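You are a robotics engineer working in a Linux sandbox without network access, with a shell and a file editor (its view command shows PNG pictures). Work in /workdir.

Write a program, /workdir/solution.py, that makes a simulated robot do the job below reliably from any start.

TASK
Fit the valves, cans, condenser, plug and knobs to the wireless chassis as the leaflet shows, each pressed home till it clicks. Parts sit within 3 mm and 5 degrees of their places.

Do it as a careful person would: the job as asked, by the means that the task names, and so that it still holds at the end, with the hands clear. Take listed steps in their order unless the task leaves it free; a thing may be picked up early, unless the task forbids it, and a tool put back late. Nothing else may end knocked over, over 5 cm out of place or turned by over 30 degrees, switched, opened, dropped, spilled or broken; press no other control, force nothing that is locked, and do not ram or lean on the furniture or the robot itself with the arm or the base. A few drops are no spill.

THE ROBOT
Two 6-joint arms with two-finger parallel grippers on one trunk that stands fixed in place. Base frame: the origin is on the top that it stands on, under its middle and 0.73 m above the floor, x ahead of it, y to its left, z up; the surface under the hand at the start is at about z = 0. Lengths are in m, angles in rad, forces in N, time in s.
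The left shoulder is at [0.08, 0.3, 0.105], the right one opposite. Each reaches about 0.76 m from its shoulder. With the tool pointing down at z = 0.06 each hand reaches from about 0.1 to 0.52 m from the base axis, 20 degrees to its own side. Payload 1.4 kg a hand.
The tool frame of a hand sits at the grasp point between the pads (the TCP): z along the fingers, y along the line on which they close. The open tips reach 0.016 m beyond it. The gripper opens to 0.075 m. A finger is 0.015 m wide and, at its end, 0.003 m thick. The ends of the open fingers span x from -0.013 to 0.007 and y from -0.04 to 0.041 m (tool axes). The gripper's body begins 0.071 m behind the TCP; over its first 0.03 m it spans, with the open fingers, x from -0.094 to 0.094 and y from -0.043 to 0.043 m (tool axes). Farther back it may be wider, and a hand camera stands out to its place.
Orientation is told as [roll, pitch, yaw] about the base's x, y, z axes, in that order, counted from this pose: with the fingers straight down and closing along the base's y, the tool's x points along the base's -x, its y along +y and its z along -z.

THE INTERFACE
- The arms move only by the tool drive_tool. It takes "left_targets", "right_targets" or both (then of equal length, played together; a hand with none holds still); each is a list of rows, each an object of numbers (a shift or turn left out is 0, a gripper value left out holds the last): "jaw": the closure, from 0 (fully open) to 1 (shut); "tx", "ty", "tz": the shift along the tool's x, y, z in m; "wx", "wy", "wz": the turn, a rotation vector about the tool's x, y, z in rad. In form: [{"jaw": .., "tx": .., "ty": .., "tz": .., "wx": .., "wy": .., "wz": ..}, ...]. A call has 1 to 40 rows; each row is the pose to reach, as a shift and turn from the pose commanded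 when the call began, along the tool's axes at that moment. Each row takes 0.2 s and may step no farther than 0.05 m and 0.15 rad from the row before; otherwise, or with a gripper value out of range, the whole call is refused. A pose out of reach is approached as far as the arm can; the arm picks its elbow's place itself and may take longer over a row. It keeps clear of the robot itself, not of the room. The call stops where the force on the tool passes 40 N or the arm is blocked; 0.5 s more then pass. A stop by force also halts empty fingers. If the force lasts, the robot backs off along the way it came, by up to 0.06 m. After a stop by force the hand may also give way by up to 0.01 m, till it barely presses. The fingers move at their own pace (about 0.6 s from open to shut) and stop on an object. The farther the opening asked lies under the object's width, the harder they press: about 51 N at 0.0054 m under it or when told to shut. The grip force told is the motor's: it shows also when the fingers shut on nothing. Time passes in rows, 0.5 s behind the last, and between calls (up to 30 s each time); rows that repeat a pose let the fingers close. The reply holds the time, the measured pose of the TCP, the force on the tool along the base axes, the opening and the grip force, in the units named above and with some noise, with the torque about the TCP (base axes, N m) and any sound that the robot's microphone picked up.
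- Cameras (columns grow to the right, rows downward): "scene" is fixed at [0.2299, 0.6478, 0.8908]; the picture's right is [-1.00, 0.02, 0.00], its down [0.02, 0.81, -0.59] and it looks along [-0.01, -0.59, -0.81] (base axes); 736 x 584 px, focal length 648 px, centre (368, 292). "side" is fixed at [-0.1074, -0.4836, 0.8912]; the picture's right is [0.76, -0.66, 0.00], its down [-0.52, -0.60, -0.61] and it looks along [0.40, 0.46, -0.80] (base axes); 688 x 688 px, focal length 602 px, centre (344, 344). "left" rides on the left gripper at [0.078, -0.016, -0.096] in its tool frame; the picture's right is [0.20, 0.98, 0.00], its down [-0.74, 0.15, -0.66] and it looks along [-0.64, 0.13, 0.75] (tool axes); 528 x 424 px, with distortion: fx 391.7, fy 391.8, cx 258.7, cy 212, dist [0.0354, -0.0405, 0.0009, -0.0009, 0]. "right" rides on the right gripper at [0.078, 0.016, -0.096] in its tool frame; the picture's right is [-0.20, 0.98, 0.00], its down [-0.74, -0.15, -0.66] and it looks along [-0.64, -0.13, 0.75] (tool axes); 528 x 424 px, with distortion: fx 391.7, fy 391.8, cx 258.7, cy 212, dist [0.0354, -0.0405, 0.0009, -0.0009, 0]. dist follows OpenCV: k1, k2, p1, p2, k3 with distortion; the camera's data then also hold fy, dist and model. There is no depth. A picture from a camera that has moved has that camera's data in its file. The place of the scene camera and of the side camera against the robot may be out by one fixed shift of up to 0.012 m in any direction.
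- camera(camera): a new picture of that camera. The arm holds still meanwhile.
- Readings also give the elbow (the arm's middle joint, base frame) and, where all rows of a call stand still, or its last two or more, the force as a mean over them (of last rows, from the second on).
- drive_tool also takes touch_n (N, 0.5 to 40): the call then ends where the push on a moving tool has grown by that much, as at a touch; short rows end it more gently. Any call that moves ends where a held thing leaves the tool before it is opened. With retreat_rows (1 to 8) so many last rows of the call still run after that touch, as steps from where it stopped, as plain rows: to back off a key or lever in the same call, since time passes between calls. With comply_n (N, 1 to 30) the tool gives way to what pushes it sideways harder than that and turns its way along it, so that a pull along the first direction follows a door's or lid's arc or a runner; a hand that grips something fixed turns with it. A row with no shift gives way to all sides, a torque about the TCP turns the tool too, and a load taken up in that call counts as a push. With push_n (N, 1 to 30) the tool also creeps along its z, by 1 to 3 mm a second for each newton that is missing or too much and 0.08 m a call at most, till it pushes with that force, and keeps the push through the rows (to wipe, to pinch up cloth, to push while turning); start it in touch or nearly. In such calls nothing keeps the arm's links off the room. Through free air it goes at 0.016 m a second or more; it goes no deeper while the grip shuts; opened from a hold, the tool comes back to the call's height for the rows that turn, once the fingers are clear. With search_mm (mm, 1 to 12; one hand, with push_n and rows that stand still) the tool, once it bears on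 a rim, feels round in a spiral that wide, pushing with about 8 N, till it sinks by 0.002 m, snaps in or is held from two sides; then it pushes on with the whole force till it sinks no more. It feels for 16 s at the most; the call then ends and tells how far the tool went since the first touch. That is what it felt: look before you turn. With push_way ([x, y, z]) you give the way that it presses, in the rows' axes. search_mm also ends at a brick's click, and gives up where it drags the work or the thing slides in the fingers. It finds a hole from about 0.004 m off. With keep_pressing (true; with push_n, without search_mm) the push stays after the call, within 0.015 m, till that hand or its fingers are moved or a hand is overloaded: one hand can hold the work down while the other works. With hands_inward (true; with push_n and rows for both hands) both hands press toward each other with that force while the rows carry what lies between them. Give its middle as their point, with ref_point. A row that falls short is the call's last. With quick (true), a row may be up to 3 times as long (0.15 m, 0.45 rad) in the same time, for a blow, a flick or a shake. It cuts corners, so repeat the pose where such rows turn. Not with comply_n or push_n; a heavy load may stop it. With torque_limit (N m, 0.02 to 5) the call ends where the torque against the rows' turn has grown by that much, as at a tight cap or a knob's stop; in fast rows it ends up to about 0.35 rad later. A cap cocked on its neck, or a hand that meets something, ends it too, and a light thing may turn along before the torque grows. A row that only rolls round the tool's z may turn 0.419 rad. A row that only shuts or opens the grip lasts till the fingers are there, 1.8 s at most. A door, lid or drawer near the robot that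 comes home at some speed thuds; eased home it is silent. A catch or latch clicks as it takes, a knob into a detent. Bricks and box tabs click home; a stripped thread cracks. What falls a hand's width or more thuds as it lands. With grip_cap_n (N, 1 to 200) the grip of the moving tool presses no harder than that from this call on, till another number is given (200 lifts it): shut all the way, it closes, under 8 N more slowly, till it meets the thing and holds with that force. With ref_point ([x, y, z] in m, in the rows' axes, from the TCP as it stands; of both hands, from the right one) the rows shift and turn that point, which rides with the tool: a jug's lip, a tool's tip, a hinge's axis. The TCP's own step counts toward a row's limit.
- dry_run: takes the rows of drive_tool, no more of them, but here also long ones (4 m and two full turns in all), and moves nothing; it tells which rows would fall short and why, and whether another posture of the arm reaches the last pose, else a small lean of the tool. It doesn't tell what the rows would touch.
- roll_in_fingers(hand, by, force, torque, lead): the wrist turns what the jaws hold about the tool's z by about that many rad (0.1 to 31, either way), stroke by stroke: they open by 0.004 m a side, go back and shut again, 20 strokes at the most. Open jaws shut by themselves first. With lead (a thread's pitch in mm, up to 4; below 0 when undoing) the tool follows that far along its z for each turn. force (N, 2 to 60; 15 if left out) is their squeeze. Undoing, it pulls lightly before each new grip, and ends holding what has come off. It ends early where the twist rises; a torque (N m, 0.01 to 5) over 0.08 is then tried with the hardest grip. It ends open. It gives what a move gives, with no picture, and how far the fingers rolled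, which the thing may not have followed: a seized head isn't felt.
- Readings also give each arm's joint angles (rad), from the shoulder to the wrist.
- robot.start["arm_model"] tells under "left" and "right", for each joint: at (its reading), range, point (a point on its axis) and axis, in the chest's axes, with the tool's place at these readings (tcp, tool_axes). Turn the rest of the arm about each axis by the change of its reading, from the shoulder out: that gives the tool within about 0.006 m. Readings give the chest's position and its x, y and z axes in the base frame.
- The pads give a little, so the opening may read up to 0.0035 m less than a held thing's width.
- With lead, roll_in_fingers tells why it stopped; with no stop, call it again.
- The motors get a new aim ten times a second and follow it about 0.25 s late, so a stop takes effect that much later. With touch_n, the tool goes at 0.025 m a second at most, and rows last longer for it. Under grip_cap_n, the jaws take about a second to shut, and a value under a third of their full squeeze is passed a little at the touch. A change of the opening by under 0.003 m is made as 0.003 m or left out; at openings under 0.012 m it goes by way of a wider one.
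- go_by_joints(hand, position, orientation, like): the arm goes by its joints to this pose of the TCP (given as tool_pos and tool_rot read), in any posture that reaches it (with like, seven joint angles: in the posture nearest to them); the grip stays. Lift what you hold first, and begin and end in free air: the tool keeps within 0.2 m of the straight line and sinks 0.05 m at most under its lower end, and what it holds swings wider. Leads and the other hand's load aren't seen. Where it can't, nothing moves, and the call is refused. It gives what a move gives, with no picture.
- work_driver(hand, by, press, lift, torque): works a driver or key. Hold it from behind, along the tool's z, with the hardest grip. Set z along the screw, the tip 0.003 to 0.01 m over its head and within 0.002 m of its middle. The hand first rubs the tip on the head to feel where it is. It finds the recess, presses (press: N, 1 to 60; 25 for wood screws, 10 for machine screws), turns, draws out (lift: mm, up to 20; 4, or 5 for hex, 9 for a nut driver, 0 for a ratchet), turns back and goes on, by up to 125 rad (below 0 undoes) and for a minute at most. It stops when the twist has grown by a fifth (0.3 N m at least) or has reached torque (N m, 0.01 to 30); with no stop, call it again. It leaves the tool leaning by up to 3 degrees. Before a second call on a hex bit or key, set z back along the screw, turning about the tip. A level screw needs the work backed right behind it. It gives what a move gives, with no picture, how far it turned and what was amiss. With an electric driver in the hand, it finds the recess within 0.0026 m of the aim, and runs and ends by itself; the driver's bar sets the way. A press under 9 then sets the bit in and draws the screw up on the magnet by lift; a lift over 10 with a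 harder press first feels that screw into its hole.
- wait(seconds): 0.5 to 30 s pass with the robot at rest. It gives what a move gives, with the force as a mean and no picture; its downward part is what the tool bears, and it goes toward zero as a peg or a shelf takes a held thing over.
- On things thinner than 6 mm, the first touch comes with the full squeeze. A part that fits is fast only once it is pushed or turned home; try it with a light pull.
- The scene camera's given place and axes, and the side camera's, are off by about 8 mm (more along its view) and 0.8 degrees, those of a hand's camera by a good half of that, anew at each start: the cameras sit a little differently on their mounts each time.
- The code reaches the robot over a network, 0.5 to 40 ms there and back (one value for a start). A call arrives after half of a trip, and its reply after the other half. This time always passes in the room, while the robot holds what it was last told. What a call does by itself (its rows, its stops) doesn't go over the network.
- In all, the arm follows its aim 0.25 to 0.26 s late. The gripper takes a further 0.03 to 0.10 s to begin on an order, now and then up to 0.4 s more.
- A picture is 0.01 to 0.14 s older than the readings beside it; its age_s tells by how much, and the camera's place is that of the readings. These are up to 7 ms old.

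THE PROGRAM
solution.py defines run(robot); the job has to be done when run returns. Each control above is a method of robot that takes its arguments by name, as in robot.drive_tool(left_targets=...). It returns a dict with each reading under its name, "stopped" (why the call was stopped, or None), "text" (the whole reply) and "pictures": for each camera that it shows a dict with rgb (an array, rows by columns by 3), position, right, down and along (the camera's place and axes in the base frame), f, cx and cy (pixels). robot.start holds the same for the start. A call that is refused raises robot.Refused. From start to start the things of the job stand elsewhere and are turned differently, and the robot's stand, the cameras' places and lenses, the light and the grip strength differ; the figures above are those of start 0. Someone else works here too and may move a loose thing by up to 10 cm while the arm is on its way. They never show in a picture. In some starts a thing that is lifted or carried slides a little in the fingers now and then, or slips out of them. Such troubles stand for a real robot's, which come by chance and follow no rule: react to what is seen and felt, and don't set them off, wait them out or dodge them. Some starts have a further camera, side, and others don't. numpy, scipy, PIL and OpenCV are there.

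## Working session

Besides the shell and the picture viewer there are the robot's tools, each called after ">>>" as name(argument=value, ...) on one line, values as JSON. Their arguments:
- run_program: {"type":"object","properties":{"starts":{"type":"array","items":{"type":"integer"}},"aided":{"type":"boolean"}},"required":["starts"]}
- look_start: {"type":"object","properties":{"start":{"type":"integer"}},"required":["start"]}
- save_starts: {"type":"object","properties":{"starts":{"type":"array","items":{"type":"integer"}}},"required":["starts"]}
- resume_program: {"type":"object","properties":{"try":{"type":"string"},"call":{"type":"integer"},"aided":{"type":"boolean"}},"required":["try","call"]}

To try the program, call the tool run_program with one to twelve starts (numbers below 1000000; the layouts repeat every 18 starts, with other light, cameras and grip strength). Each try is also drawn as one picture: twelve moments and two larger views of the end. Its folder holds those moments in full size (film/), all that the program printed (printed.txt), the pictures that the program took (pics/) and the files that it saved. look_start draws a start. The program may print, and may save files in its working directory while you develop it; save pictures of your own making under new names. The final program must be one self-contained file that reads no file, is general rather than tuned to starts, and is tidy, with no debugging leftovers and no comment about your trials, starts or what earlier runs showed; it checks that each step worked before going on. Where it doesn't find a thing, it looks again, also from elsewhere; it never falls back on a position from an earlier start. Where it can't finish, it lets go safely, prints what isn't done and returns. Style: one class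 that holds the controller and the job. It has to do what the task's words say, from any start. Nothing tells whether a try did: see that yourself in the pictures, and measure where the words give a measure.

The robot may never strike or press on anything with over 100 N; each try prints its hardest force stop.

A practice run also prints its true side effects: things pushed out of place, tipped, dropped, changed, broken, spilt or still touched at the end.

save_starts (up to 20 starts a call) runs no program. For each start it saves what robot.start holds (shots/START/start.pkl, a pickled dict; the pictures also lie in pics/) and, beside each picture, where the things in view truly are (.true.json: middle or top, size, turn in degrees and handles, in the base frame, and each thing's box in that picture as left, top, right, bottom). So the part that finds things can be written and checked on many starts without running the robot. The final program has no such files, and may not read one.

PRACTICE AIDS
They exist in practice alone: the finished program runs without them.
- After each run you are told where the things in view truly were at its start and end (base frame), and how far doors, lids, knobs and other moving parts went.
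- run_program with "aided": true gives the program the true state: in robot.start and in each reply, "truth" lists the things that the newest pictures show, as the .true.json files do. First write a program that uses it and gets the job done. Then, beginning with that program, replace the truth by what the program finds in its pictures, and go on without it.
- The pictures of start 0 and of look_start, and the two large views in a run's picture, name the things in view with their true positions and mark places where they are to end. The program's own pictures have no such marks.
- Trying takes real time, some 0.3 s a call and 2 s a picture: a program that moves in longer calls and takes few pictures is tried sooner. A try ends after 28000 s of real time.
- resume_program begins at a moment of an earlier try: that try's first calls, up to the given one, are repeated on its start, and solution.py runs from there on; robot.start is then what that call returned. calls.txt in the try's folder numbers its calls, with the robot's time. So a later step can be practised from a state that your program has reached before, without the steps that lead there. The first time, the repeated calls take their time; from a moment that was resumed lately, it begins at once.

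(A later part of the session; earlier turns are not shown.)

```bash
cd /workdir && cat src/f_job.py
```

```text
    # ---- Handling parts ----

    def opening_for(self, hand, part, tool, width):
        """As wide an opening as there is room for beside a part, on the way to a grip or from it."""
        stand_offs, other = np.arange(0.002, 0.0095, 0.001), OTHER[hand]
        path = tool @ shift(z=-np.arange(0, 0.05, 0.006))
        fingers = place_balls(path[:, None], finger_balls(width + 2 * stand_offs, FINE_MARKS))
        to_other = gap_to_gripper(place_balls(inverse(self.tool(other)), fingers), np.array(self.arms[other].opening), 0)
        gaps = np.minimum(self.gap_to_things(fingers, self.things(but=[part])), to_other).min(0)
        return min(width + 2 * stand_offs[gaps > np.minimum(gaps[0], stand_offs) - 0.0005].max(), FULL_OPENING)

    def see_loose(self, view, part, pose):
        spread = (0.0025, 0.0025, 0.0025, 0.05, 0.05, 1e-4 if part.shape.round else 0.05)
        return self.see_part(view, part, pose, pose @ shift(z=part.shape.length / 2), spread, SEEN)

    def take(self, hand, part, tool, width):
        """Brings the open hand to a grip, looking at the part on the way, and closes it."""
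        arm, grip, seen = self.arms[hand], inverse(part.pose) @ tool, part.pose
        self.set_jaws(hand, self.opening_for(hand, part, tool, width))
        self.approach(hand, tool @ shift(z=-APPROACH), [-tool[:3, 2], UP])
        for back in (0.032, 0.01):
            view = self.look(hand)
            seen = self.see_loose(view, part, seen)
            if self.tell_ends(part, [view], seen):
                raise Trouble("the can is the other way round")
            self.settle(hand, seen @ grip @ shift(z=-back - 0.022), 0.002)
            self.slide(hand, seen @ grip @ shift(z=-back))
            self.settle(hand, seen @ grip @ shift(z=-back), 0.0012, free=back > 0.02)
        self.slide(hand, seen @ grip, 0.004)
        self.settle(hand, seen @ grip, 0.0012, 2, free=False)
        miss = to_vector(inverse(seen @ grip) @ self.tool(hand))
        if miss[2] < -0.005:
            raise Trouble(f"the fingers didn't get round the {part.name}")
        self.set_jaws(hand, 0)
        if not -0.007 < arm.opening - width < 0.004:
            raise Trouble(f"the grip on the {part.name} is wrong")
        if part.hand:
            self.arms[part.hand].part = None
        part.hand, arm.part, arm.grip = hand, part, grip @ from_vector(miss * (1, 0, 1, 0, 1, 0))
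        self.note(self.reply)

    def let_go(self, hand, part):
        arm = self.arms[hand]
        if part.hand == hand:
            part.hand = arm.part = None
        self.set_jaws(hand, self.opening_for(hand, part, self.tool(hand), arm.opening + 0.0015))

    def check_grip(self, hand, view=None, depth=SEEN):
        """Sees how the part sits in the fingers. Tells how far it is from where it was thought to be."""
        arm, view = self.arms[hand], view or self.look(hand)
        part, tool = arm.part, self.tool(hand)
        slips = [np.r_[far * unit(-tool[2, :3] * (1, 0, 1)), 0, swing, 0] for far in (0.006, 0.012) for swing in (0, -0.3, 0.3)]
        seen = self.see_part(view, part, part.pose, tool, (0.003, 0.001, 0.003, 0.02, 0.1, 0.02), depth, slips)
        slid = norm(place(seen, part_balls(part.shape)[:, :3]) - place(part.pose, part_balls(part.shape)[:, :3])).max()
        part.pose, arm.grip = seen, inverse(seen) @ tool
        if self.tell_ends(part, [view], seen):
            raise Trouble("the can is the other way round")
        return slid

    def pick(self, part, plan):
        if not np.isfinite(plan.cost):
            raise Trouble(f"there is no way to grip the {part.name}")
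        self.park(OTHER[plan.hand])
        part.tried.append((plan.hand, plan.tool))
        self.take(plan.hand, part, plan.tool, plan.width)
        self.slide(plan.hand, shift(z=LIFT) @ self.tool(plan.hand))
        self.back_out(plan.hand)
        self.check_grip(plan.hand)

    def pass_on(self, part, passing):
        """Gives a part to the other hand, unless it has slid on the way."""
        giver, taker = part.hand, OTHER[part.hand]
        self.park(taker)
        self.travel(giver, self.joints_for(giver, passing.pose @ self.arms[giver].grip)[0])
        if self.check_grip(giver) < 0.003:
            self.take(taker, part, part.pose @ passing.second, passing.width)
            self.let_go(giver, part)
            self.slide(giver, self.tool(giver) @ shift(z=-APPROACH))
            self.back_out(giver)
            self.park(giver)
            self.check_grip(taker)

    def set_aside(self, part, count=8000):
        """Stands or lays the held part on a free patch of the table."""
        hand, arm, shape = part.hand, self.arms[part.hand], part.shape
        middles = self.random.uniform((0.13, -0.44, 0.005), (0.48, 0.44, 0.005), (count, 3))
        poses = shift(*middles.T) @ turn("z", self.random.uniform(0, 2 * np.pi, count))
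        poses = poses @ self.random.choice(stances_of(shape), count) @ self.random.choice(spins_of(shape, 24), count)
        poses = shift(z=-place(poses, part_balls(shape)[:, :3])[..., 2].min(-1)) @ poses
        things, rise = self.things(), np.round(poses[:, 2, 2])
        free = [gap_to(each.shape.bounds, place(inverse(each.pose), middles)) for each in [*things, *self.stands.values(), self.pole]]
        free = np.min(free + [self.gap_to_clutter(np.c_[middles, np.zeros(count)][:, None])], 0)
        costs = 3 * tightness(free - np.maximum(shape.length / 2 * (rise == 0), 0.02), 0.04, 0.005) + 1 - rise
        costs += 6 * ((rise != 0) & (not shape.round) | (rise < 0) & ("valve" in part.name))
        paths = shift(z=[0, 0.006, 0.02, LIFT]) @ (poses @ arm.grip)[:, None]
        best = self.path_costs(hand, paths, np.full(count, arm.opening), things, costs, 1)
        if not np.isfinite(best.costs[0]):
            raise Trouble(f"there is no room to put the {part.name} down")
        self.park(OTHER[hand])
        pose = poses[best.index[0]]
        self.approach(hand, shift(z=0.025) @ pose @ arm.grip, [UP])
        self.check_grip(hand)
        self.slide(hand, shift(z=0.005) @ pose @ arm.grip)
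        self.lower(hand, pose, 0.003, -0.006)
        self.let_go(hand, part)
        part.pose = pose
        self.back_out(hand)

    def move_aside(self, part):
        self.pick(part, self.plan(part))
        self.set_aside(part)

    def shove_clear(self, part, shove):
        """Brings the shut fingertips down behind a part or onto it, and moves it along with them."""
        hand, middle = shove.hand, shift(z=part.shape.length / 2)
        part.shoves += 1
        part.tried.append((hand, shove.tool))
        self.park(OTHER[hand])
        self.set_jaws(hand, 0.001)
        self.approach(hand, shift(z=LIFT) @ shove.tool, [UP, -shove.tool[:3, 2]])
        seen = self.see_loose(self.look(hand), part, part.pose)
        tool = shift(*(seen @ middle - part.pose @ middle)[:3, 3]) @ shove.tool
        for height in (0.03, 0.01):
            self.slide(hand, shift(z=height) @ tool)
            self.settle(hand, shift(z=height) @ tool)
        for share in np.linspace(0, 1, 4):
            self.slide(hand, shift(*share * shove.stroke) @ tool, 0.002)
        part.pose = shift(*shove.way) @ part.pose
        self.slide(hand, shift(z=0.03) @ self.tool(hand), 0.004)
        self.back_out(hand)

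    # ---- Putting parts in ----

    def see_seat(self, hand, seat, depth):
        """Where the hand's camera shows a seat; it also checks the grip."""
        view = self.look(hand)
        self.check_grip(hand, view, depth)
        return self.see_chassis(view) @ seat, view

    def lower(self, hand, goal, start, end):
        """Lowers the held part over a pose in short steps between two heights, till it rests on something."""
        arm = self.arms[hand]
        self.settle(hand, shift(z=start) @ goal @ arm.grip, 0.0006, 5)
        for height in np.arange(start - 0.003, end, -0.003):
            self.nudge(hand, self.steps_to(hand, shift(z=height) @ goal @ arm.grip))
            if (inverse(goal) @ arm.part.pose)[2, 3] > height + 0.004:
                break

    def feel_rim(self, hand, seat, step):
        """Rests the held part on the rim of its place, whose height then tells how far it is from the camera.

        Tells whether the part stayed on that rim.
        """
        arm, part = self.arms[hand], self.arms[hand].part
        goal, view = self.see_seat(hand, seat, SEEN)
        aside = unit(np.cross(UP, goal[:3, 3] - view.camera[:3, 3]))
        spots = shift(*np.outer(aside, (0.005, -0.005))) @ goal
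        fingers = place_balls(shift(z=step.rim) @ spots @ arm.grip, finger_balls(arm.opening, FINE_MARKS))
        spot = spots[self.gap_to_things(fingers, self.things()).argmax()]
        self.lower(hand, spot, step.rim + 0.005, step.rim - 0.008)
        self.nudge(hand, force=TOUCH)
        goal, view = self.see_seat(hand, seat, SEEN)
        stayed, ray = abs((part.pose - goal)[:3, 3] @ aside) > 0.003, unit(part.pose[:3, 3] - view.camera[:3, 3])
        for _ in range(2 * stayed):
            farther = (step.rim - (inverse(goal) @ part.pose)[2, 3]) / (ray @ goal[:3, 2])
            part.pose = shift(*np.clip(farther, -0.007, 0.007) * ray) @ part.pose
            self.check_grip(hand, view, FELT)
        self.nudge(hand)
        self.slide(hand, shift(z=step.rim + 0.006) @ goal @ arm.grip, 0.004)
        return stayed

    def see_seated(self, view, part, goal, height):
        """How a part stands against its seat, given that its foot is over that seat's middle at about this height."""
        guess = goal @ shift(z=height) @ along((inverse(goal) @ part.pose)[:3, 2])
        spread = (0.0004, 0.0004, 0.0015, 0.04, 0.04, 1e-4 if part.shape.round else 0.04)
        return inverse(goal) @ self.see_part(view, part, guess, guess, spread, GUESSED)

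    def set_upright(self, hand, seat, step):
        """Sets the held part upright about its foot. Tells whether that foot seems to be in its place."""
        for last in (False, False, False, True):
            goal, view = self.see_seat(hand, seat, FELT)
            part = self.arms[hand].part
            miss = (inverse(goal) @ part.pose)[:3, 3]
            if miss[2] > step.rest or norm(miss[:2]) > 0.004:
                return False
            stance = self.see_seated(view, part, goal, miss[2])
            if last or norm(stance[:2, 2]) < 0.025:
                return True
            foot = goal @ origin_of(stance)
            tool = foot @ inverse(along(stance[:3, 2])) @ inverse(foot) @ self.tool(hand)
            for _ in range(2):
                self.nudge(hand, self.steps_to(hand, tool), TOUCH)

    def force_till_heard(self, hand, forces):
        """Presses the held part down, or pulls it, harder and harder till it clicks or pops. That jerk may stop the arm."""
        clicks = self.clicks
        try:
            for force in forces:
                if self.clicks == clicks:
                    self.nudge(hand, force=force)
            self.nudge(hand)
        except Trouble:
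            if self.clicks == clicks:
                raise

    def line_up(self, hand, seat, step):
        """Brings the held part over its seat. Tells how well its distance from the camera is then known."""
        arm = self.arms[hand]
        for height in sorted({step.clear + 0.008, step.rim + 0.008}, reverse=True):
            goal, _ = self.see_seat(hand, seat, SEEN)
            above = max((inverse(goal) @ arm.part.pose)[2, 3], height)
            self.settle(hand, shift(z=above) @ goal @ arm.grip, 0.0015, 3)
            self.slide(hand, shift(z=height) @ goal @ arm.grip)
            self.settle(hand, shift(z=height) @ goal @ arm.grip, 0.001, 3)
        return FELT if step.flat and self.feel_rim(hand, seat, step) else SEEN

    def press_home(self, hand, seat, step, goal):
        """Lowers the held part toward that pose and, if it enters its place, presses it till it clicks."""
        part, clicks = self.arms[hand].part, self.clicks
        self.lower(hand, goal, step.rim + 0.003, -0.002)
        self.nudge(hand, force=TOUCH)
        if self.set_upright(hand, seat, step) and self.clicks == clicks:
            self.force_till_heard(hand, PRESSES)
        if self.clicks > clicks:
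            view = self.look(hand)
            stance = self.see_seated(view, part, self.see_chassis(view) @ seat, 0)
            if norm(stance[:2, 2]) > CROOKED:
                self.force_till_heard(hand, PULLS)

    def put_in(self, part, step, tool):
        """Lines the held part up with its seat and presses it home. One that misses or sits crooked is put in anew."""
        hand, arm, clicks = part.hand, self.arms[part.hand], self.clicks
        seat = inverse(self.chassis.pose) @ tool @ inverse(arm.grip)
        part.tried.append((hand, tool))
        self.park(OTHER[hand])
        self.travel(hand, self.joints_for(hand, self.way_out(hand, shift(z=step.clear + 0.015) @ tool, [UP]))[0])
        depth = self.line_up(hand, seat, step)
        for offset in (0, 0, 0, 0.0017, -0.0017, 0):
            goal, view = self.see_seat(hand, seat, depth)
            away = unit((goal[:3, 3] - view.camera[:3, 3]) * (1, 1, 0))
            try:
                self.press_home(hand, seat, step, shift(*offset * away) @ goal)
            except Trouble:
                if self.clicks <= clicks:
                    raise
            if self.clicks > clicks:
                self.leave(hand, part, step)
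                return
            self.nudge(hand)
            self.slide(hand, shift(z=step.rim + 0.006) @ goal @ arm.grip, 0.004)
        raise Trouble(f"the {part.name} didn't click")

    def leave(self, hand, part, step):
        """Lets go of a part that is home, and counts it to the chassis from now on."""
        try:
            self.let_go(hand, part)
        finally:
            self.chassis.shape = with_part(self.chassis.shape, part.shape, step.seat)
            self.parts = [other for other in self.parts if other is not part]
            self.undone = [other for other in self.undone if other is not step]
        self.back_out(hand)

    # ---- The job ----

    def clear_way(self, part):
        """Lifts off a loose part that hinders the fingers at this one, or shoves this one clear, if that helps much."""
        choices = [(self.least_pick_cost(part) - 2, None)]
        if choices[0][0] > 0:
            choices += [(self.least_pick_cost(part, [other]) + self.least_pick_cost(other), functools.partial(self.move_aside, other))
                        for other in self.things(but=[part, *self.fixtures.values()])
                        if norm(other.pose[:3, 3] - part.pose[:3, 3]) < 0.15]
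            choices += [(shove.cost + 1 + 5 * part.shoves, functools.partial(self.shove_clear, part, shove))
                        for shove in self.shoves_of(part)]
        work = min(choices, key=lambda each: each[0])[1]
        if work:
            work()
        return work is not None

    def work_on(self, step):
        """One try at a step of the leaflet."""
        part = min((part for part in self.parts if part.name == step.name),
                   key=lambda part: (not part.hand, part.pose is None, len(part.tried)))
        if self.chassis_doubted:
            self.find_chassis_again(OTHER[part.hand or "right"])
        part.setbacks = part.setbacks + 1 if part.hand else 0
        for other in self.parts:
            if other.hand and (other is not part or part.setbacks > 2):
                self.set_aside(other)
        if not part.hand:
            part.visits += 1
            if part.visits % DOUBT == 0:
                part.pose = None
            if part.pose is not None:
                self.inspect(part)
            for other in [part, *self.parts]:
                if other.pose is None and (other is part or other.last_seen is not None):
                    self.seek(other)
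                    return
            plan = self.plan(part, step)
            if plan.cost > ASIDE_COST and self.clear_way(part):
                return
            self.pick(part, plan)
        for _ in range(4):
            plan = self.plan(part, step)
            if plan.put is not None:
                self.put_in(part, step, plan.put)
                return
            if not plan.passing:
                break
            self.pass_on(part, plan.passing)
        self.set_aside(part)

    def recover(self):
        """Notes what has been dropped, and draws both hands out into free air."""
        self.note(self.robot.wait(seconds=1))
        for hand, arm in sorted(self.arms.items(), key=lambda each: bool(each[1].part)):
            self.reset_aim(hand)
            if arm.part and arm.opening < 0.004:
                self.lose(arm.part)
            if not arm.part and self.reply[hand + "_finger_force"] > 5:
                self.set_jaws(hand, arm.opening + 0.01)
            self.back_out(hand)

    def attempt(self, work, *arguments):
        try:
            work(*arguments)
        except (Trouble, ValueError, self.robot.Refused) as trouble:
            print(f"Trouble: {trouble}.")
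            if work != self.recover:
                self.attempt(self.recover)

    def wake(self):
        for hand in SIDES:
            self.reset_aim(hand)
            self.slide(hand, shift(-0.03, 0, 0.06) @ self.tool(hand) @ turn("y", -0.25), 0.02)

    def do_job(self):
        self.attempt(self.wake)
        for _ in range(3):
            if self.clutter is None:
                self.attempt(self.survey_table)
        for step in 2 * STEPS if self.clutter is not None else ():
            for _ in range(ATTEMPTS):
                if any(step is other for other in self.undone) and self.reply["time_s"] < PATIENCE:
                    self.attempt(self.work_on, step)
        for part in 3 * self.parts:
            if part.hand:
                self.attempt(self.set_aside, part)
        for hand in SIDES:
            self.attempt(self.park, hand)
        print("Not fitted: " + ", ".join(step.name for step in self.undone) if self.undone else "All parts are fitted.")
```

```bash
cd /workdir && cat src/a_base.py | sed -n 1,442p
```

```text
"""Fits the cans, condenser, valves, plug and knobs to the wireless chassis, in the leaflet's order.

The chassis is a known shape, so each hand camera is calibrated on it, together with its arm. Parts
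are found by colour and outline in several views. A lying part is passed from one hand to the other
to bring it upright. It is lined up with its place by eye, and pressed till it clicks.
"""
import functools
import itertools
import re
from types import SimpleNamespace as Record

import cv2
import numpy as np
from scipy import ndimage
from scipy.optimize import least_squares
from scipy.sparse.csgraph import dijkstra
from scipy.spatial import ConvexHull
from scipy.spatial.distance import cdist
from scipy.spatial.transform import Rotation

MM = 0.001
SIDES = {"left": 1, "right": -1}
OTHER = {"left": "right", "right": "left"}
CORNERS = np.array(list(itertools.product((-1, 1), repeat=3)))


# ---- Poses are 4 x 4 matrices; these helpers take whole arrays of them ----

def shift(x=0.0, y=0.0, z=0.0):
    offset = np.stack(np.broadcast_arrays(x, y, z), -1)
    pose = np.tile(np.eye(4), offset.shape[:-1] + (1, 1))
    pose[..., :3, 3] = offset
    return pose


def turn(axis, angle):
    i, j = {"x": (1, 2), "y": (2, 0), "z": (0, 1)}[axis]
    pose = np.tile(np.eye(4), np.shape(angle) + (1, 1))
    pose[..., i, i] = pose[..., j, j] = np.cos(angle)
    pose[..., j, i] = np.sin(angle)
    pose[..., i, j] = -np.sin(angle)
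    return pose


def inverse(pose):
    result = np.zeros_like(pose)
    result[..., :3, :3] = np.swapaxes(pose[..., :3, :3], -1, -2)
    result[..., :3, 3:] = -result[..., :3, :3] @ pose[..., :3, 3:]
    result[..., 3, 3] = 1
    return result


def place(pose, points):
    return points @ np.swapaxes(pose[..., :3, :3], -1, -2) + pose[..., None, :3, 3]


def from_vector(vector):
    """The pose given by a shift and a rotation vector."""
    pose = shift(*np.moveaxis(vector[..., :3], -1, 0))
    pose[..., :3, :3] = Rotation.from_rotvec(vector[..., 3:]).as_matrix()
    return pose


def to_vector(pose):
    return np.concatenate([pose[..., :3, 3], Rotation.from_matrix(pose[..., :3, :3]).as_rotvec()], -1)


def along(axis):
    """A turn that takes z to this axis by the shortest way."""
    heading = np.arctan2(axis[..., 1], axis[..., 0])
    return turn("z", heading) @ turn("y", np.arccos(np.clip(axis[..., 2], -1, 1))) @ turn("z", -heading)


def origin_of(pose):
    return shift(*np.moveaxis(pose[..., :3, 3], -1, 0))


def on_table(pose):
    return shift(*pose[:2, 3]) @ turn("z", np.arctan2(pose[1, 0], pose[0, 0]))


def camera_pose(picture):
    pose = shift(*picture["position"])
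    pose[:3, :3] = Rotation.from_matrix(np.c_[picture["right"], picture["down"], picture["along"]]).as_matrix()
    return pose


def tool_reading(reply, hand):
    pose = shift(*reply[hand + "_tool_pos"])
    pose[:3, :3] = Rotation.from_euler("xyz", reply[hand + "_tool_rot"]).as_matrix()
    return pose @ turn("y", np.pi)


def grid(*axes):
    return [values.ravel() for values in np.meshgrid(*axes, indexing="ij")]


def norm(vectors):
    return np.linalg.norm(vectors, axis=-1)


def unit(vectors):
    return vectors / (norm(vectors)[..., None] + 1e-12)


def circle_of(count):
    return np.arange(count) * 2 * np.pi / count


# ---- The arms. Joints: swing, shoulder, elbow, wrist pitch, wrist yaw, roll ----

DOWN, UP = turn("y", np.pi), np.array([0, 0, 1.0])
UPPER_ARM, FOREARM, FOREARM_BEND, WRIST_LINK = 0.264, 0.25224, 0.24017, 0.0741
SHOULDER = np.array([0.02, 0.105])
WRIST_TO_TCP = shift(0.044, 0, 0.1662)
JOINT_LOW = np.array([-2.4, -1.53, 0.035, -1.536, -1.536, -2.059])
JOINT_HIGH = np.array([2.4, 2.059, 3.054, 1.536, 1.536, 2.059])
FRICTION = np.array([7, 5.7, 6.5, 11.5, 11, 10]) * 1e-3  # rad by which a joint stops short
LOAD_FRICTION = np.array([0, 2.15, 2, 5, 6, 0]) * 1e-3   # and more for each N m that it bears
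SCATTER = np.array([1.6, 2.1, 2.6, 3, 1.8, 1.8]) * 1e-3  # rad by which that varies
PLAY = np.array([3, 0.3, 0.5, 1, 1.3, 1.4]) * 1e-3       # rad by which a link trails its motor
STIFFNESS = np.array([80, 80, 80, 10, 10, 10.0])         # N m / rad
LEAD_LIMITS = np.array([0.165] * 3 + [0.195] * 3)        # rad by which an aim may lead before the arm counts as blocked
JOINT_REACH = np.array([0.42, 0.42, 0.4, 0.26, 0.19, 0.13])  # m that the gripper goes for a rad, at most
ERROR_SPREAD = np.array([16, 12, 12, 45, 30, 40, 4, 4, 5, 6, 5, 5, 4, 4, 4, 8, 15, 6]) * 1e-3
JOINT_SETS = np.array(list(itertools.product((0, 1), repeat=6)))
SIGHTING_POINT = shift(z=0.12)
BERTH, FAR = 0.02, 0.035                                 # the gap kept in free air; gaps are told up to FAR


def arm_base(hand):
    return shift(0.06, 0.3 * SIDES[hand], 0)


def rest_posture(hand):
    return np.array([0.45 * SIDES[hand], -0.3, 1.35, 1.3, 0, 0])


def arm_frames(joints):
    """Frames of the upper arm, forearm, wrist link and tool, counted from the arm's base."""
    swing, shoulder, elbow, pitch, yaw, roll = np.moveaxis(joints, -1, 0)
    upper = turn("z", swing) @ shift(SHOULDER[0], 0, SHOULDER[1]) @ turn("y", shoulder)
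    fore = upper @ shift(z=UPPER_ARM) @ turn("y", elbow - FOREARM_BEND)
    wrist = fore @ shift(z=FOREARM) @ turn("y", pitch + FOREARM_BEND) @ shift(z=WRIST_LINK)
    return upper, fore, wrist, wrist @ turn("x", -yaw) @ turn("z", roll) @ WRIST_TO_TCP


def probed(joints):
    """These joints, and then with each one turned a hundredth of a mrad farther."""
    return joints[..., None, :] + 1e-5 * np.eye(7, 6, -1)


def loads_on(joints):
    """The torque that each joint bears from the arm's weight."""
    _, fore, wrist, tool = arm_frames(probed(joints))
    energy = (9.8 * fore + 6.9 * wrist + 9.8 * tool @ shift(-0.03, 0, -0.11))[..., 2, 3]
    return (energy[..., 1:] - energy[..., :1]) / 1e-5


def solve_joints(tool):
    """Joints for a tool pose counted from the arm's base, and their distance from any limit."""
    wrist = tool @ inverse(WRIST_TO_TCP)
    swing = np.arctan2(wrist[..., 1, 3], wrist[..., 0, 3])
    wrist = turn("z", -swing) @ wrist
    yaw = np.arcsin(np.clip(wrist[..., 1, 2], -1, 1))
    lean = np.pi + np.arctan2(-wrist[..., 0, 2], -wrist[..., 2, 2])
    rolled = turn("x", yaw) @ turn("y", -lean) @ wrist
    out = wrist[..., 0, 3] - WRIST_LINK * np.sin(lean) - SHOULDER[0]
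    up = wrist[..., 2, 3] - WRIST_LINK * np.cos(lean) - SHOULDER[1]
    stretch = (out ** 2 + up ** 2 - UPPER_ARM ** 2 - FOREARM ** 2) / (2 * UPPER_ARM * FOREARM)
    bend = np.arccos(np.clip(stretch, -1, 1))
    shoulder = np.arctan2(out, up) - np.arctan2(FOREARM * np.sin(bend), UPPER_ARM + FOREARM * np.cos(bend))
    elbow = bend + FOREARM_BEND
    joints = np.stack([swing, shoulder, elbow, lean - shoulder - elbow, yaw,
                       np.arctan2(rolled[..., 1, 0], rolled[..., 0, 0])], -1)
    margin = np.minimum(joints - JOINT_LOW, JOINT_HIGH - joints).min(-1)
    return joints, np.minimum(margin, (bend - 0.35) / 2)


# ---- Shapes: convex pieces, each of one colour, and edges drawn on them. Sizes are given in mm ----

# Logarithms of a tone's red and blue against its green and of its lightness, then how far its
# strength, hue and lightness stray.
COLOURS = {
    "table": (-0.055, -0.05, -0.55, 0.012, 0.012, 0.2), "wood": (0.116, -0.168, -0.47, 0.032, 0.013, 0.2),
    "deck": (0, -0.015, -0.45, 0.025, 0.013, 0.28), "paper": (0.01, -0.015, -0.2, 0.025, 0.013, 0.2),
    "steel": (0.01, -0.01, -0.4, 0.05, 0.014, 0.28), "glass": (0, -0.003, -0.43, 0.027, 0.013, 0.15),
    "grey": (0, 0.023, -0.5, 0.022, 0.013, 0.17), "black": (0.04, -0.015, -0.92, 0.05, 0.028, 0.2),
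    "cream": (0.031, -0.09, -0.2, 0.032, 0.015, 0.16), "gold": (0.113, -0.45, -0.55, 0.085, 0.028, 0.2),
    "copper": (0.19, -0.214, -0.64, 0.065, 0.022, 0.19), "brown": (0.2, -0.11, -0.88, 0.085, 0.03, 0.25),
    "red": (0.47, -0.042, -0.6, 0.09, 0.035, 0.2), "green": (-0.33, -0.2, -0.62, 0.11, 0.035, 0.2),
    "blue": (-0.2, 0.25, -0.56, 0.08, 0.03, 0.2), "other": (0.1, -0.1, -0.6, 0.25, 0.2, 0.4),
}


def turned(profile, at=(0, 0), sides=32):
    """The corners of a piece of revolution, from its (radius, height) pairs."""
    angle = circle_of(sides)
    return MM * np.vstack([np.c_[at[0] + radius * np.cos(angle), at[1] + radius * np.sin(angle),
                                 np.full(sides, height)] for radius, height in profile])


def block(xs, ys, zs):
    return MM * np.array(list(itertools.product(xs, ys, zs)), float)


def bevelled(halves, bevel, height):
    """The corners of a block with bevelled edges, its middle at that height."""
    return MM * (np.vstack([CORNERS * (halves - bevel * (1 - axis)) for axis in np.eye(3)]) + height * UP)


def ring_edge(radius, height, at=(0, 0), count=40):
    """Points on an edge, each with the edge's direction."""
    angle = circle_of(count)
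    return np.c_[turned([(radius, height)], at, count), -np.sin(angle), np.cos(angle), np.zeros(count)]


def flat_edge(xs, ys, height, spacing):
    edges, corners = [], np.array([(xs[i], ys[j], height) for i, j in ((0, 0), (1, 0), (1, 1), (0, 1))], float)
    for start, end in zip(corners, np.roll(corners, -1, 0)):
        count = max(2, round(norm(end - start) / spacing))
        share = (np.arange(count)[:, None] + 0.8) / (count + 0.6)
        edges.append(np.c_[MM * (start + share * (end - start)), np.tile(unit(end - start), (count, 1))])
    return np.vstack(edges)


def piece(colour, corners, fillet=0, outlined=True):
    """Its faces tell what it hides; its box or cylinder, with rounded edges, tells what it touches."""
    low, high = corners.min(0), corners.max(0)
    faces = ConvexHull(corners[::2] if len(corners) >= 64 else corners).equations
    faces = faces[np.unique(np.round(faces * [20, 20, 20, 1000]), axis=0, return_index=True)[1]]
    return Record(colour=list(COLOURS).index(colour), corners=corners, faces=faces, outlined=outlined,
                  round=len(corners) > 8 and np.ptp((high - low)[:2]) < MM,
                  centre=(low + high) / 2, half=(high - low) / 2, fillet=fillet * MM)


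def make_shape(pieces, edges=(), **facts):
    corners = np.vstack([each.corners for each in pieces])
    low, high = corners.min(0), corners.max(0)
    facts.setdefault("round", False)
    return Record(pieces=pieces, edges=np.vstack(edges) if len(edges) else np.zeros((0, 6)),
                  bounds=Record(centre=(low + high) / 2, half=(high - low) / 2, round=False, fillet=0), **facts)


def with_part(shape, part_shape, pose):
    """A shape with a part fixed on it."""
    added = [piece(list(COLOURS)[each.colour], place(pose, each.corners), each.fillet / MM, outlined=False)
             for each in part_shape.pieces]
    return make_shape(shape.pieces + added, [shape.edges])


def gap_to(solid, points):
    """How far points lie outside a piece's box or cylinder."""
    offset = np.abs(points - solid.centre)
    if solid.round:
        beyond = np.stack([np.hypot(offset[..., 0], offset[..., 1]), offset[..., 2]], -1) - solid.half[1:]
    else:
        beyond = offset - solid.half
    beyond += solid.fillet
    return norm(np.maximum(beyond, 0)) + np.minimum(beyond.max(-1), 0) - solid.fillet


def valve_shape(radius, length, base, bulb):
    dome = [(radius * np.cos(angle), length - radius * (1 - np.sin(angle))) for angle in np.radians([0, 40, 72, 89])]
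    return make_shape([piece(base, turned([(11.2, 0), (12.9, 1.7), (12.9, 20)])),
                       piece(bulb, turned([(12, 20), (radius, 32.2)] + dome), fillet=0.8 * radius)],
                      length=length * MM, round=True, sides=[[(12.9, 0), (12.9, 20), (12.9, 22), (radius, 32.2)] + dome])


def knob_shape(radius, cap, colour):
    side = [(radius, 0), (radius, 16.6), (radius - 3, 19.8)]
    return make_shape([piece(colour, turned(side), fillet=2), piece("gold", turned([(cap, 17), (cap, 20.3)]), outlined=False)],
                      [ring_edge(cap, 20.1, count=24), ring_edge(*side[1]), ring_edge(*side[2])],
                      length=20 * MM, round=True, sides=[side])


def chassis_shape():
    pieces = [piece("deck", block((-150, 150), (-95, 95), (35, 40)), outlined=False),
              piece("black", block((-150, 150), (-95, 95), (0, 36)), outlined=False),
              piece("black", block((75.3, 139.7), (46.6, 81.4), (40, 80))),
              piece("copper", block((91.5, 123.5), (39, 89), (48, 72))),
              piece("copper", block((98.2, 131.8), (-72.8, -55.2), (40, 50.7))),
              piece("steel", turned([(18.7, 40), (18.7, 50.7)], (25, 63)))]
    edges = [flat_edge((-149.4, 149.4), (-94.6, 94.6), 40, 4.5), ring_edge(15.3, 50.7, (25, 63)),
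             flat_edge((92.2, 122.8), (57.7, 70.3), 80, 2.5),
             ring_edge(1.9, 50.7, (107.5, -64), 8), ring_edge(1.9, 50.7, (122.5, -64), 8)]
    for x in (-120, -60, 0, 60, 120):
        pieces.append(piece("brown", turned([(17.5, 40), (17.5, 50.9)], (x, 0))))
        edges += [ring_edge(13.1, 50.9, (x, 0)), flat_edge((x - 15, x + 15), (-26, -20), 40, 2.5)]
    for x in (-115, -45):
        pieces += [piece("copper", turned([(15.9, 40), (15.9, 44.4)], (x, 63))),
                   piece("copper", turned([(6.5, 44.4), (6.5, 75.4)], (x, 63), 16))]
        pieces += [piece("copper", turned([(7, z - 2.5), (9, z), (7, z + 2.5)], (x, 63), 16)) for z in (56.6, 70.6)]
    for x in (-110, -35, 40):
        pieces += [piece("gold", turned([(6.9, 40), (6.9, 45.8)], (x, -64), 16)),
                   piece("steel", turned([(2.9, 45.8), (2.9, 58.5)], (x, -64), 12))]
    return make_shape(pieces, edges)


def board_shape(half_width, fittings, edges=()):
    board = piece("wood", block((-half_width, half_width), (-110, 110), (0, 10)), outlined=False)
    return make_shape([board] + fittings, [flat_edge((-half_width, half_width), (-110, 110), 10, 4.5), *edges])


HOLDERS = [(-42, -75), (42, -75), (0, 0), (-42, 75), (42, 75)]
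FIXTURES = {
    "chassis": chassis_shape(),
    "valve board": board_shape(80, [piece("wood", turned([(18, 10), (18, 19)], at)) for at in HOLDERS],
                               [ring_edge(14, 19, at) for at in HOLDERS]),
    "knob board": board_shape(95, [piece("copper", block((43.2, 76.8), (-8.8, 8.8), (10, 20.7)))]),
    "leaflet": make_shape([piece("paper", block((-211, 211), (0, 303), (-4, 0)), outlined=False),
                           piece("paper", np.vstack([block((-211, 211), (0, 303), [-4]), block((-211, 211), [100], [-175])]),
                                 outlined=False)], [flat_edge((-211, 211), (3, 303), 0, 6)]),
}
LEAFLET_SLOPE = np.radians(60)
LEAFLET_FOOT = make_shape([piece("paper", block((-211, 211), (5, 40), (-4, 0)))])
ARM_FOOT = make_shape([piece("black", block((-36, 36), (-100, 100), (0, 45)), fillet=10),
                       piece("black", turned([(47, 0), (47, 138)]), fillet=10)])
CAMERA_POLE = make_shape([piece("black", turned([(52, 0), (52, 92)])), piece("black", turned([(24, 92), (24, 900)]))])

# sides: the (half width, height) pairs that the fingers meet, closing along the part's y and, if that differs, its x.
SHAPES = {
    "can": make_shape([piece("steel", turned([(19, 0), (19, 50), (17, 52)]))],
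                      [ring_edge(16.2, 0), ring_edge(19, 50, count=80), ring_edge(17, 52, count=80), ring_edge(3.9, 52, count=20)],
                      length=52 * MM, round=True, sides=[[(19, 0), (19, 50), (17, 52)]]),
    "condenser": make_shape([piece("steel", turned([(14, 0), (15, 1), (15, 13.8)])),
                             piece("blue", turned([(15.1, 13.8), (15.1, 55.7)])),
                             piece("steel", turned([(15, 55.7), (15, 58.3), (13.6, 60)]))],
                            [ring_edge(15, 58.3, count=64), ring_edge(13.6, 60, count=64)],
                            length=60 * MM, round=True, sides=[[(15, 0), (15, 58.3), (13.6, 60)]]),
    "red valve": valve_shape(16, 78, "black", "red"),
    "gold valve": valve_shape(17, 86, "black", "gold"),
    "grey valve": valve_shape(15, 68, "black", "grey"),
    "slim glass valve": valve_shape(14.5, 88, "cream", "glass"),
    "fat glass valve": valve_shape(20, 80, "green", "glass"),
    "plug": make_shape([piece("black", bevelled((6.7, 13.8, 9.8), 1, 20))]
                       + [piece("gold", turned([(1.2, 0), (1.9, 1.5), (1.9, 10)], (0, y), 12)) for y in (-7.5, 7.5)],
                       length=30 * MM, sides=[[(0, 9), (half, 10), (half, 30)] for half in (14, 7)]),
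    "brown knob": knob_shape(13.5, 5.7, "brown"),
    "cream knob": knob_shape(19, 8.4, "cream"),
}

# How far over its seat a part's foot rests at most once it has entered, rests on the rim if it misses,
# and clears all of its place; and whether that rim is flat.
COIL, RING, SOCKET, SPINDLE = (3.3, 4.8, 36, False), (8, 11.2, 11.2, False), (9.3, 10, 10, True), (9, 12.8, 12.8, True)

# The leaflet's steps: the part, where its foot ends on the chassis, and what takes it.
STEPS = [Record(name=name, seat=shift(*MM * np.array(foot)) @ turn("z", np.pi / 2), rest=MM * rest, rim=MM * rim,
                clear=MM * clear, flat=flat) for name, foot, (rest, rim, clear, flat) in (
    ("can", (-115, 63, 40), COIL), ("can", (-45, 63, 40), COIL),
    ("condenser", (25, 63, 40), RING),
    ("red valve", (-120, 0, 42), SOCKET), ("gold valve", (-60, 0, 42), SOCKET), ("grey valve", (0, 0, 42), SOCKET),
    ("slim glass valve", (60, 0, 42), SOCKET), ("fat glass valve", (120, 0, 42), SOCKET),
    ("plug", (115, -64, 41), SOCKET),
    ("brown knob", (-110, -64, 46), SPINDLE), ("cream knob", (-35, -64, 46), SPINDLE),
    ("brown knob", (40, -64, 46), SPINDLE))]

# ---- The gripper, in the tool's frame, and the arm's links ----

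FULL_OPENING = 0.075
# Sections of a finger: (z, back x, front x, thickness).
FINGER = MM * np.array([(-68, -94, 18, 26), (-56, -93, 17, 26), (-47, -66, 15, 21), (-36, -48, 13, 16.5),
                        (-15, -29, 9, 9.5), (0, -17, 7, 6), (15.5, -4, 4, 3)])


def finger_section(z):
    return [np.interp(z, FINGER[:, 0], FINGER[:, column]) for column in (1, 2, 3)]


def finger_marks(heights, spacing):
    """Points over both fingers, closer together toward the tips: x, side, whether outside, thickness, z."""
    marks = []
    for z in MM * np.array(heights):
        back, front, thick = finger_section(z)
        xs = np.linspace(back, front, 2 + int((front - back) / MM / (spacing if z > -12 * MM else 2 * spacing)))
        marks += [(x, side, outside, thick, z) for x in xs for outside in (0, 1) for side in (-1, 1)]
    return np.array(marks).T


FINE_MARKS = finger_marks([15.5, 10, 4, -3, -11, -20, -30, -42, -56], 10)
COARSE_MARKS = finger_marks([15.5, 0, -18, -38, -56], 20)


def finger_balls(opening, marks=COARSE_MARKS, swept=0.0):
    """The fingers at each opening, as balls of no size; their outsides lie farther out by what they sweep."""
    x, side, outside, thick, z = marks
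    y = side * (np.asarray(opening)[..., None] / 2 + outside * (thick + swept))
    return np.stack(np.broadcast_arrays(x, y, z, 0.0), -1)


def finger_pieces(opening):
    return [piece("black", np.array([(x, side * (opening / 2 + y), z) for z, back, front, thick in FINGER[k:k + 2]
                                     for x in (back, front) for y in (0, thick)]))
            for side in (-1, 1) for k in range(len(FINGER) - 1)]


def palm_balls(hand):
    """Balls (x, y, z, radius) that fill the palm, its motors and the camera on its rod."""
    aside = -17 * SIDES[hand]
    balls = [(x, y, -73, 15) for x in np.linspace(-82, 6, 6) for y in np.linspace(-31, 31, 4)]
    balls += [(-44, 0, z, 32) for z in (-105, -130, -155, -175)] + [(-82, y, -98, 16) for y in (-20, 0, 20)]
    balls += [(x, aside * (x + 20) / 105, -112, 9) for x in (0, 15, 30, 45, 60)] + [(86, aside, -106, 21)]
    return MM * np.array(balls, float)


PALM = [piece("black", corners, fillet) for corners, fillet in (
    (block((-97, 21), (-46, 46), (-88, -57)), 4), (turned([(33, -205), (33, -80)], (-44, 0)), 0),
    (block((-20, 105), (-34, 34), (-126, -88)), 10))]


def gap_to_gripper(balls, opening, swept):
    """The least gap between each set of balls, given in the tool's frame, and the gripper."""
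    x, y, z, radius = np.moveaxis(balls, -1, 0)
    back, front, thick = finger_section(z)
    aside = np.abs(y) - opening[..., None] / 2
    beyond = np.stack([np.maximum(0.75 * (back - x), x - front), np.maximum(-aside, aside - thick - swept),
                       np.maximum(z - FINGER[-1, 0], FINGER[0, 0] - z)], -1)
    gaps = norm(np.maximum(beyond, 0)) + np.minimum(beyond.max(-1), 0)
    return (np.min([gaps] + [gap_to(each, balls[..., :3]) for each in PALM], 0) - radius).min(-1)


def part_balls(shape):
    return np.array([(*corner, 0) for each in shape.pieces for corner in each.corners[::4 if each.round else 1]])


def place_balls(pose, balls):
    centres = place(pose, balls[..., :3])
    return np.concatenate([centres, np.broadcast_to(balls[..., 3:], centres.shape[:-1] + (1,))], -1)


@functools.partial(np.vectorize, otypes=[float], signature="(m,k),(n,k)->()")
def gap_between(balls, others):
    """The least gap between two sets of balls, for each of a row of postures."""
    return (cdist(balls[:, :3], others[:, :3]) - balls[:, 3:] - others[:, 3]).min()


# Balls that fill the upper arm, forearm and wrist link, in their own frames.
LINK_BALLS = [MM * np.array(balls, float) for balls in (
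    [(0, 0, z, 38) for z in range(0, 240, 34)] + [(0, 0, 264, 50)],
    [(x, 0, z, 36) for x, z in ((35, 25), (55, 55), (45, 90), (36, 125), (26, 160), (16, 195), (8, 225))]
    + [(0, y, 252, 36) for y in (-15, 15)],
    [(-x, 0, z, 38) for x, z in ((55, -5), (72, -5), (55, -25))])]
```

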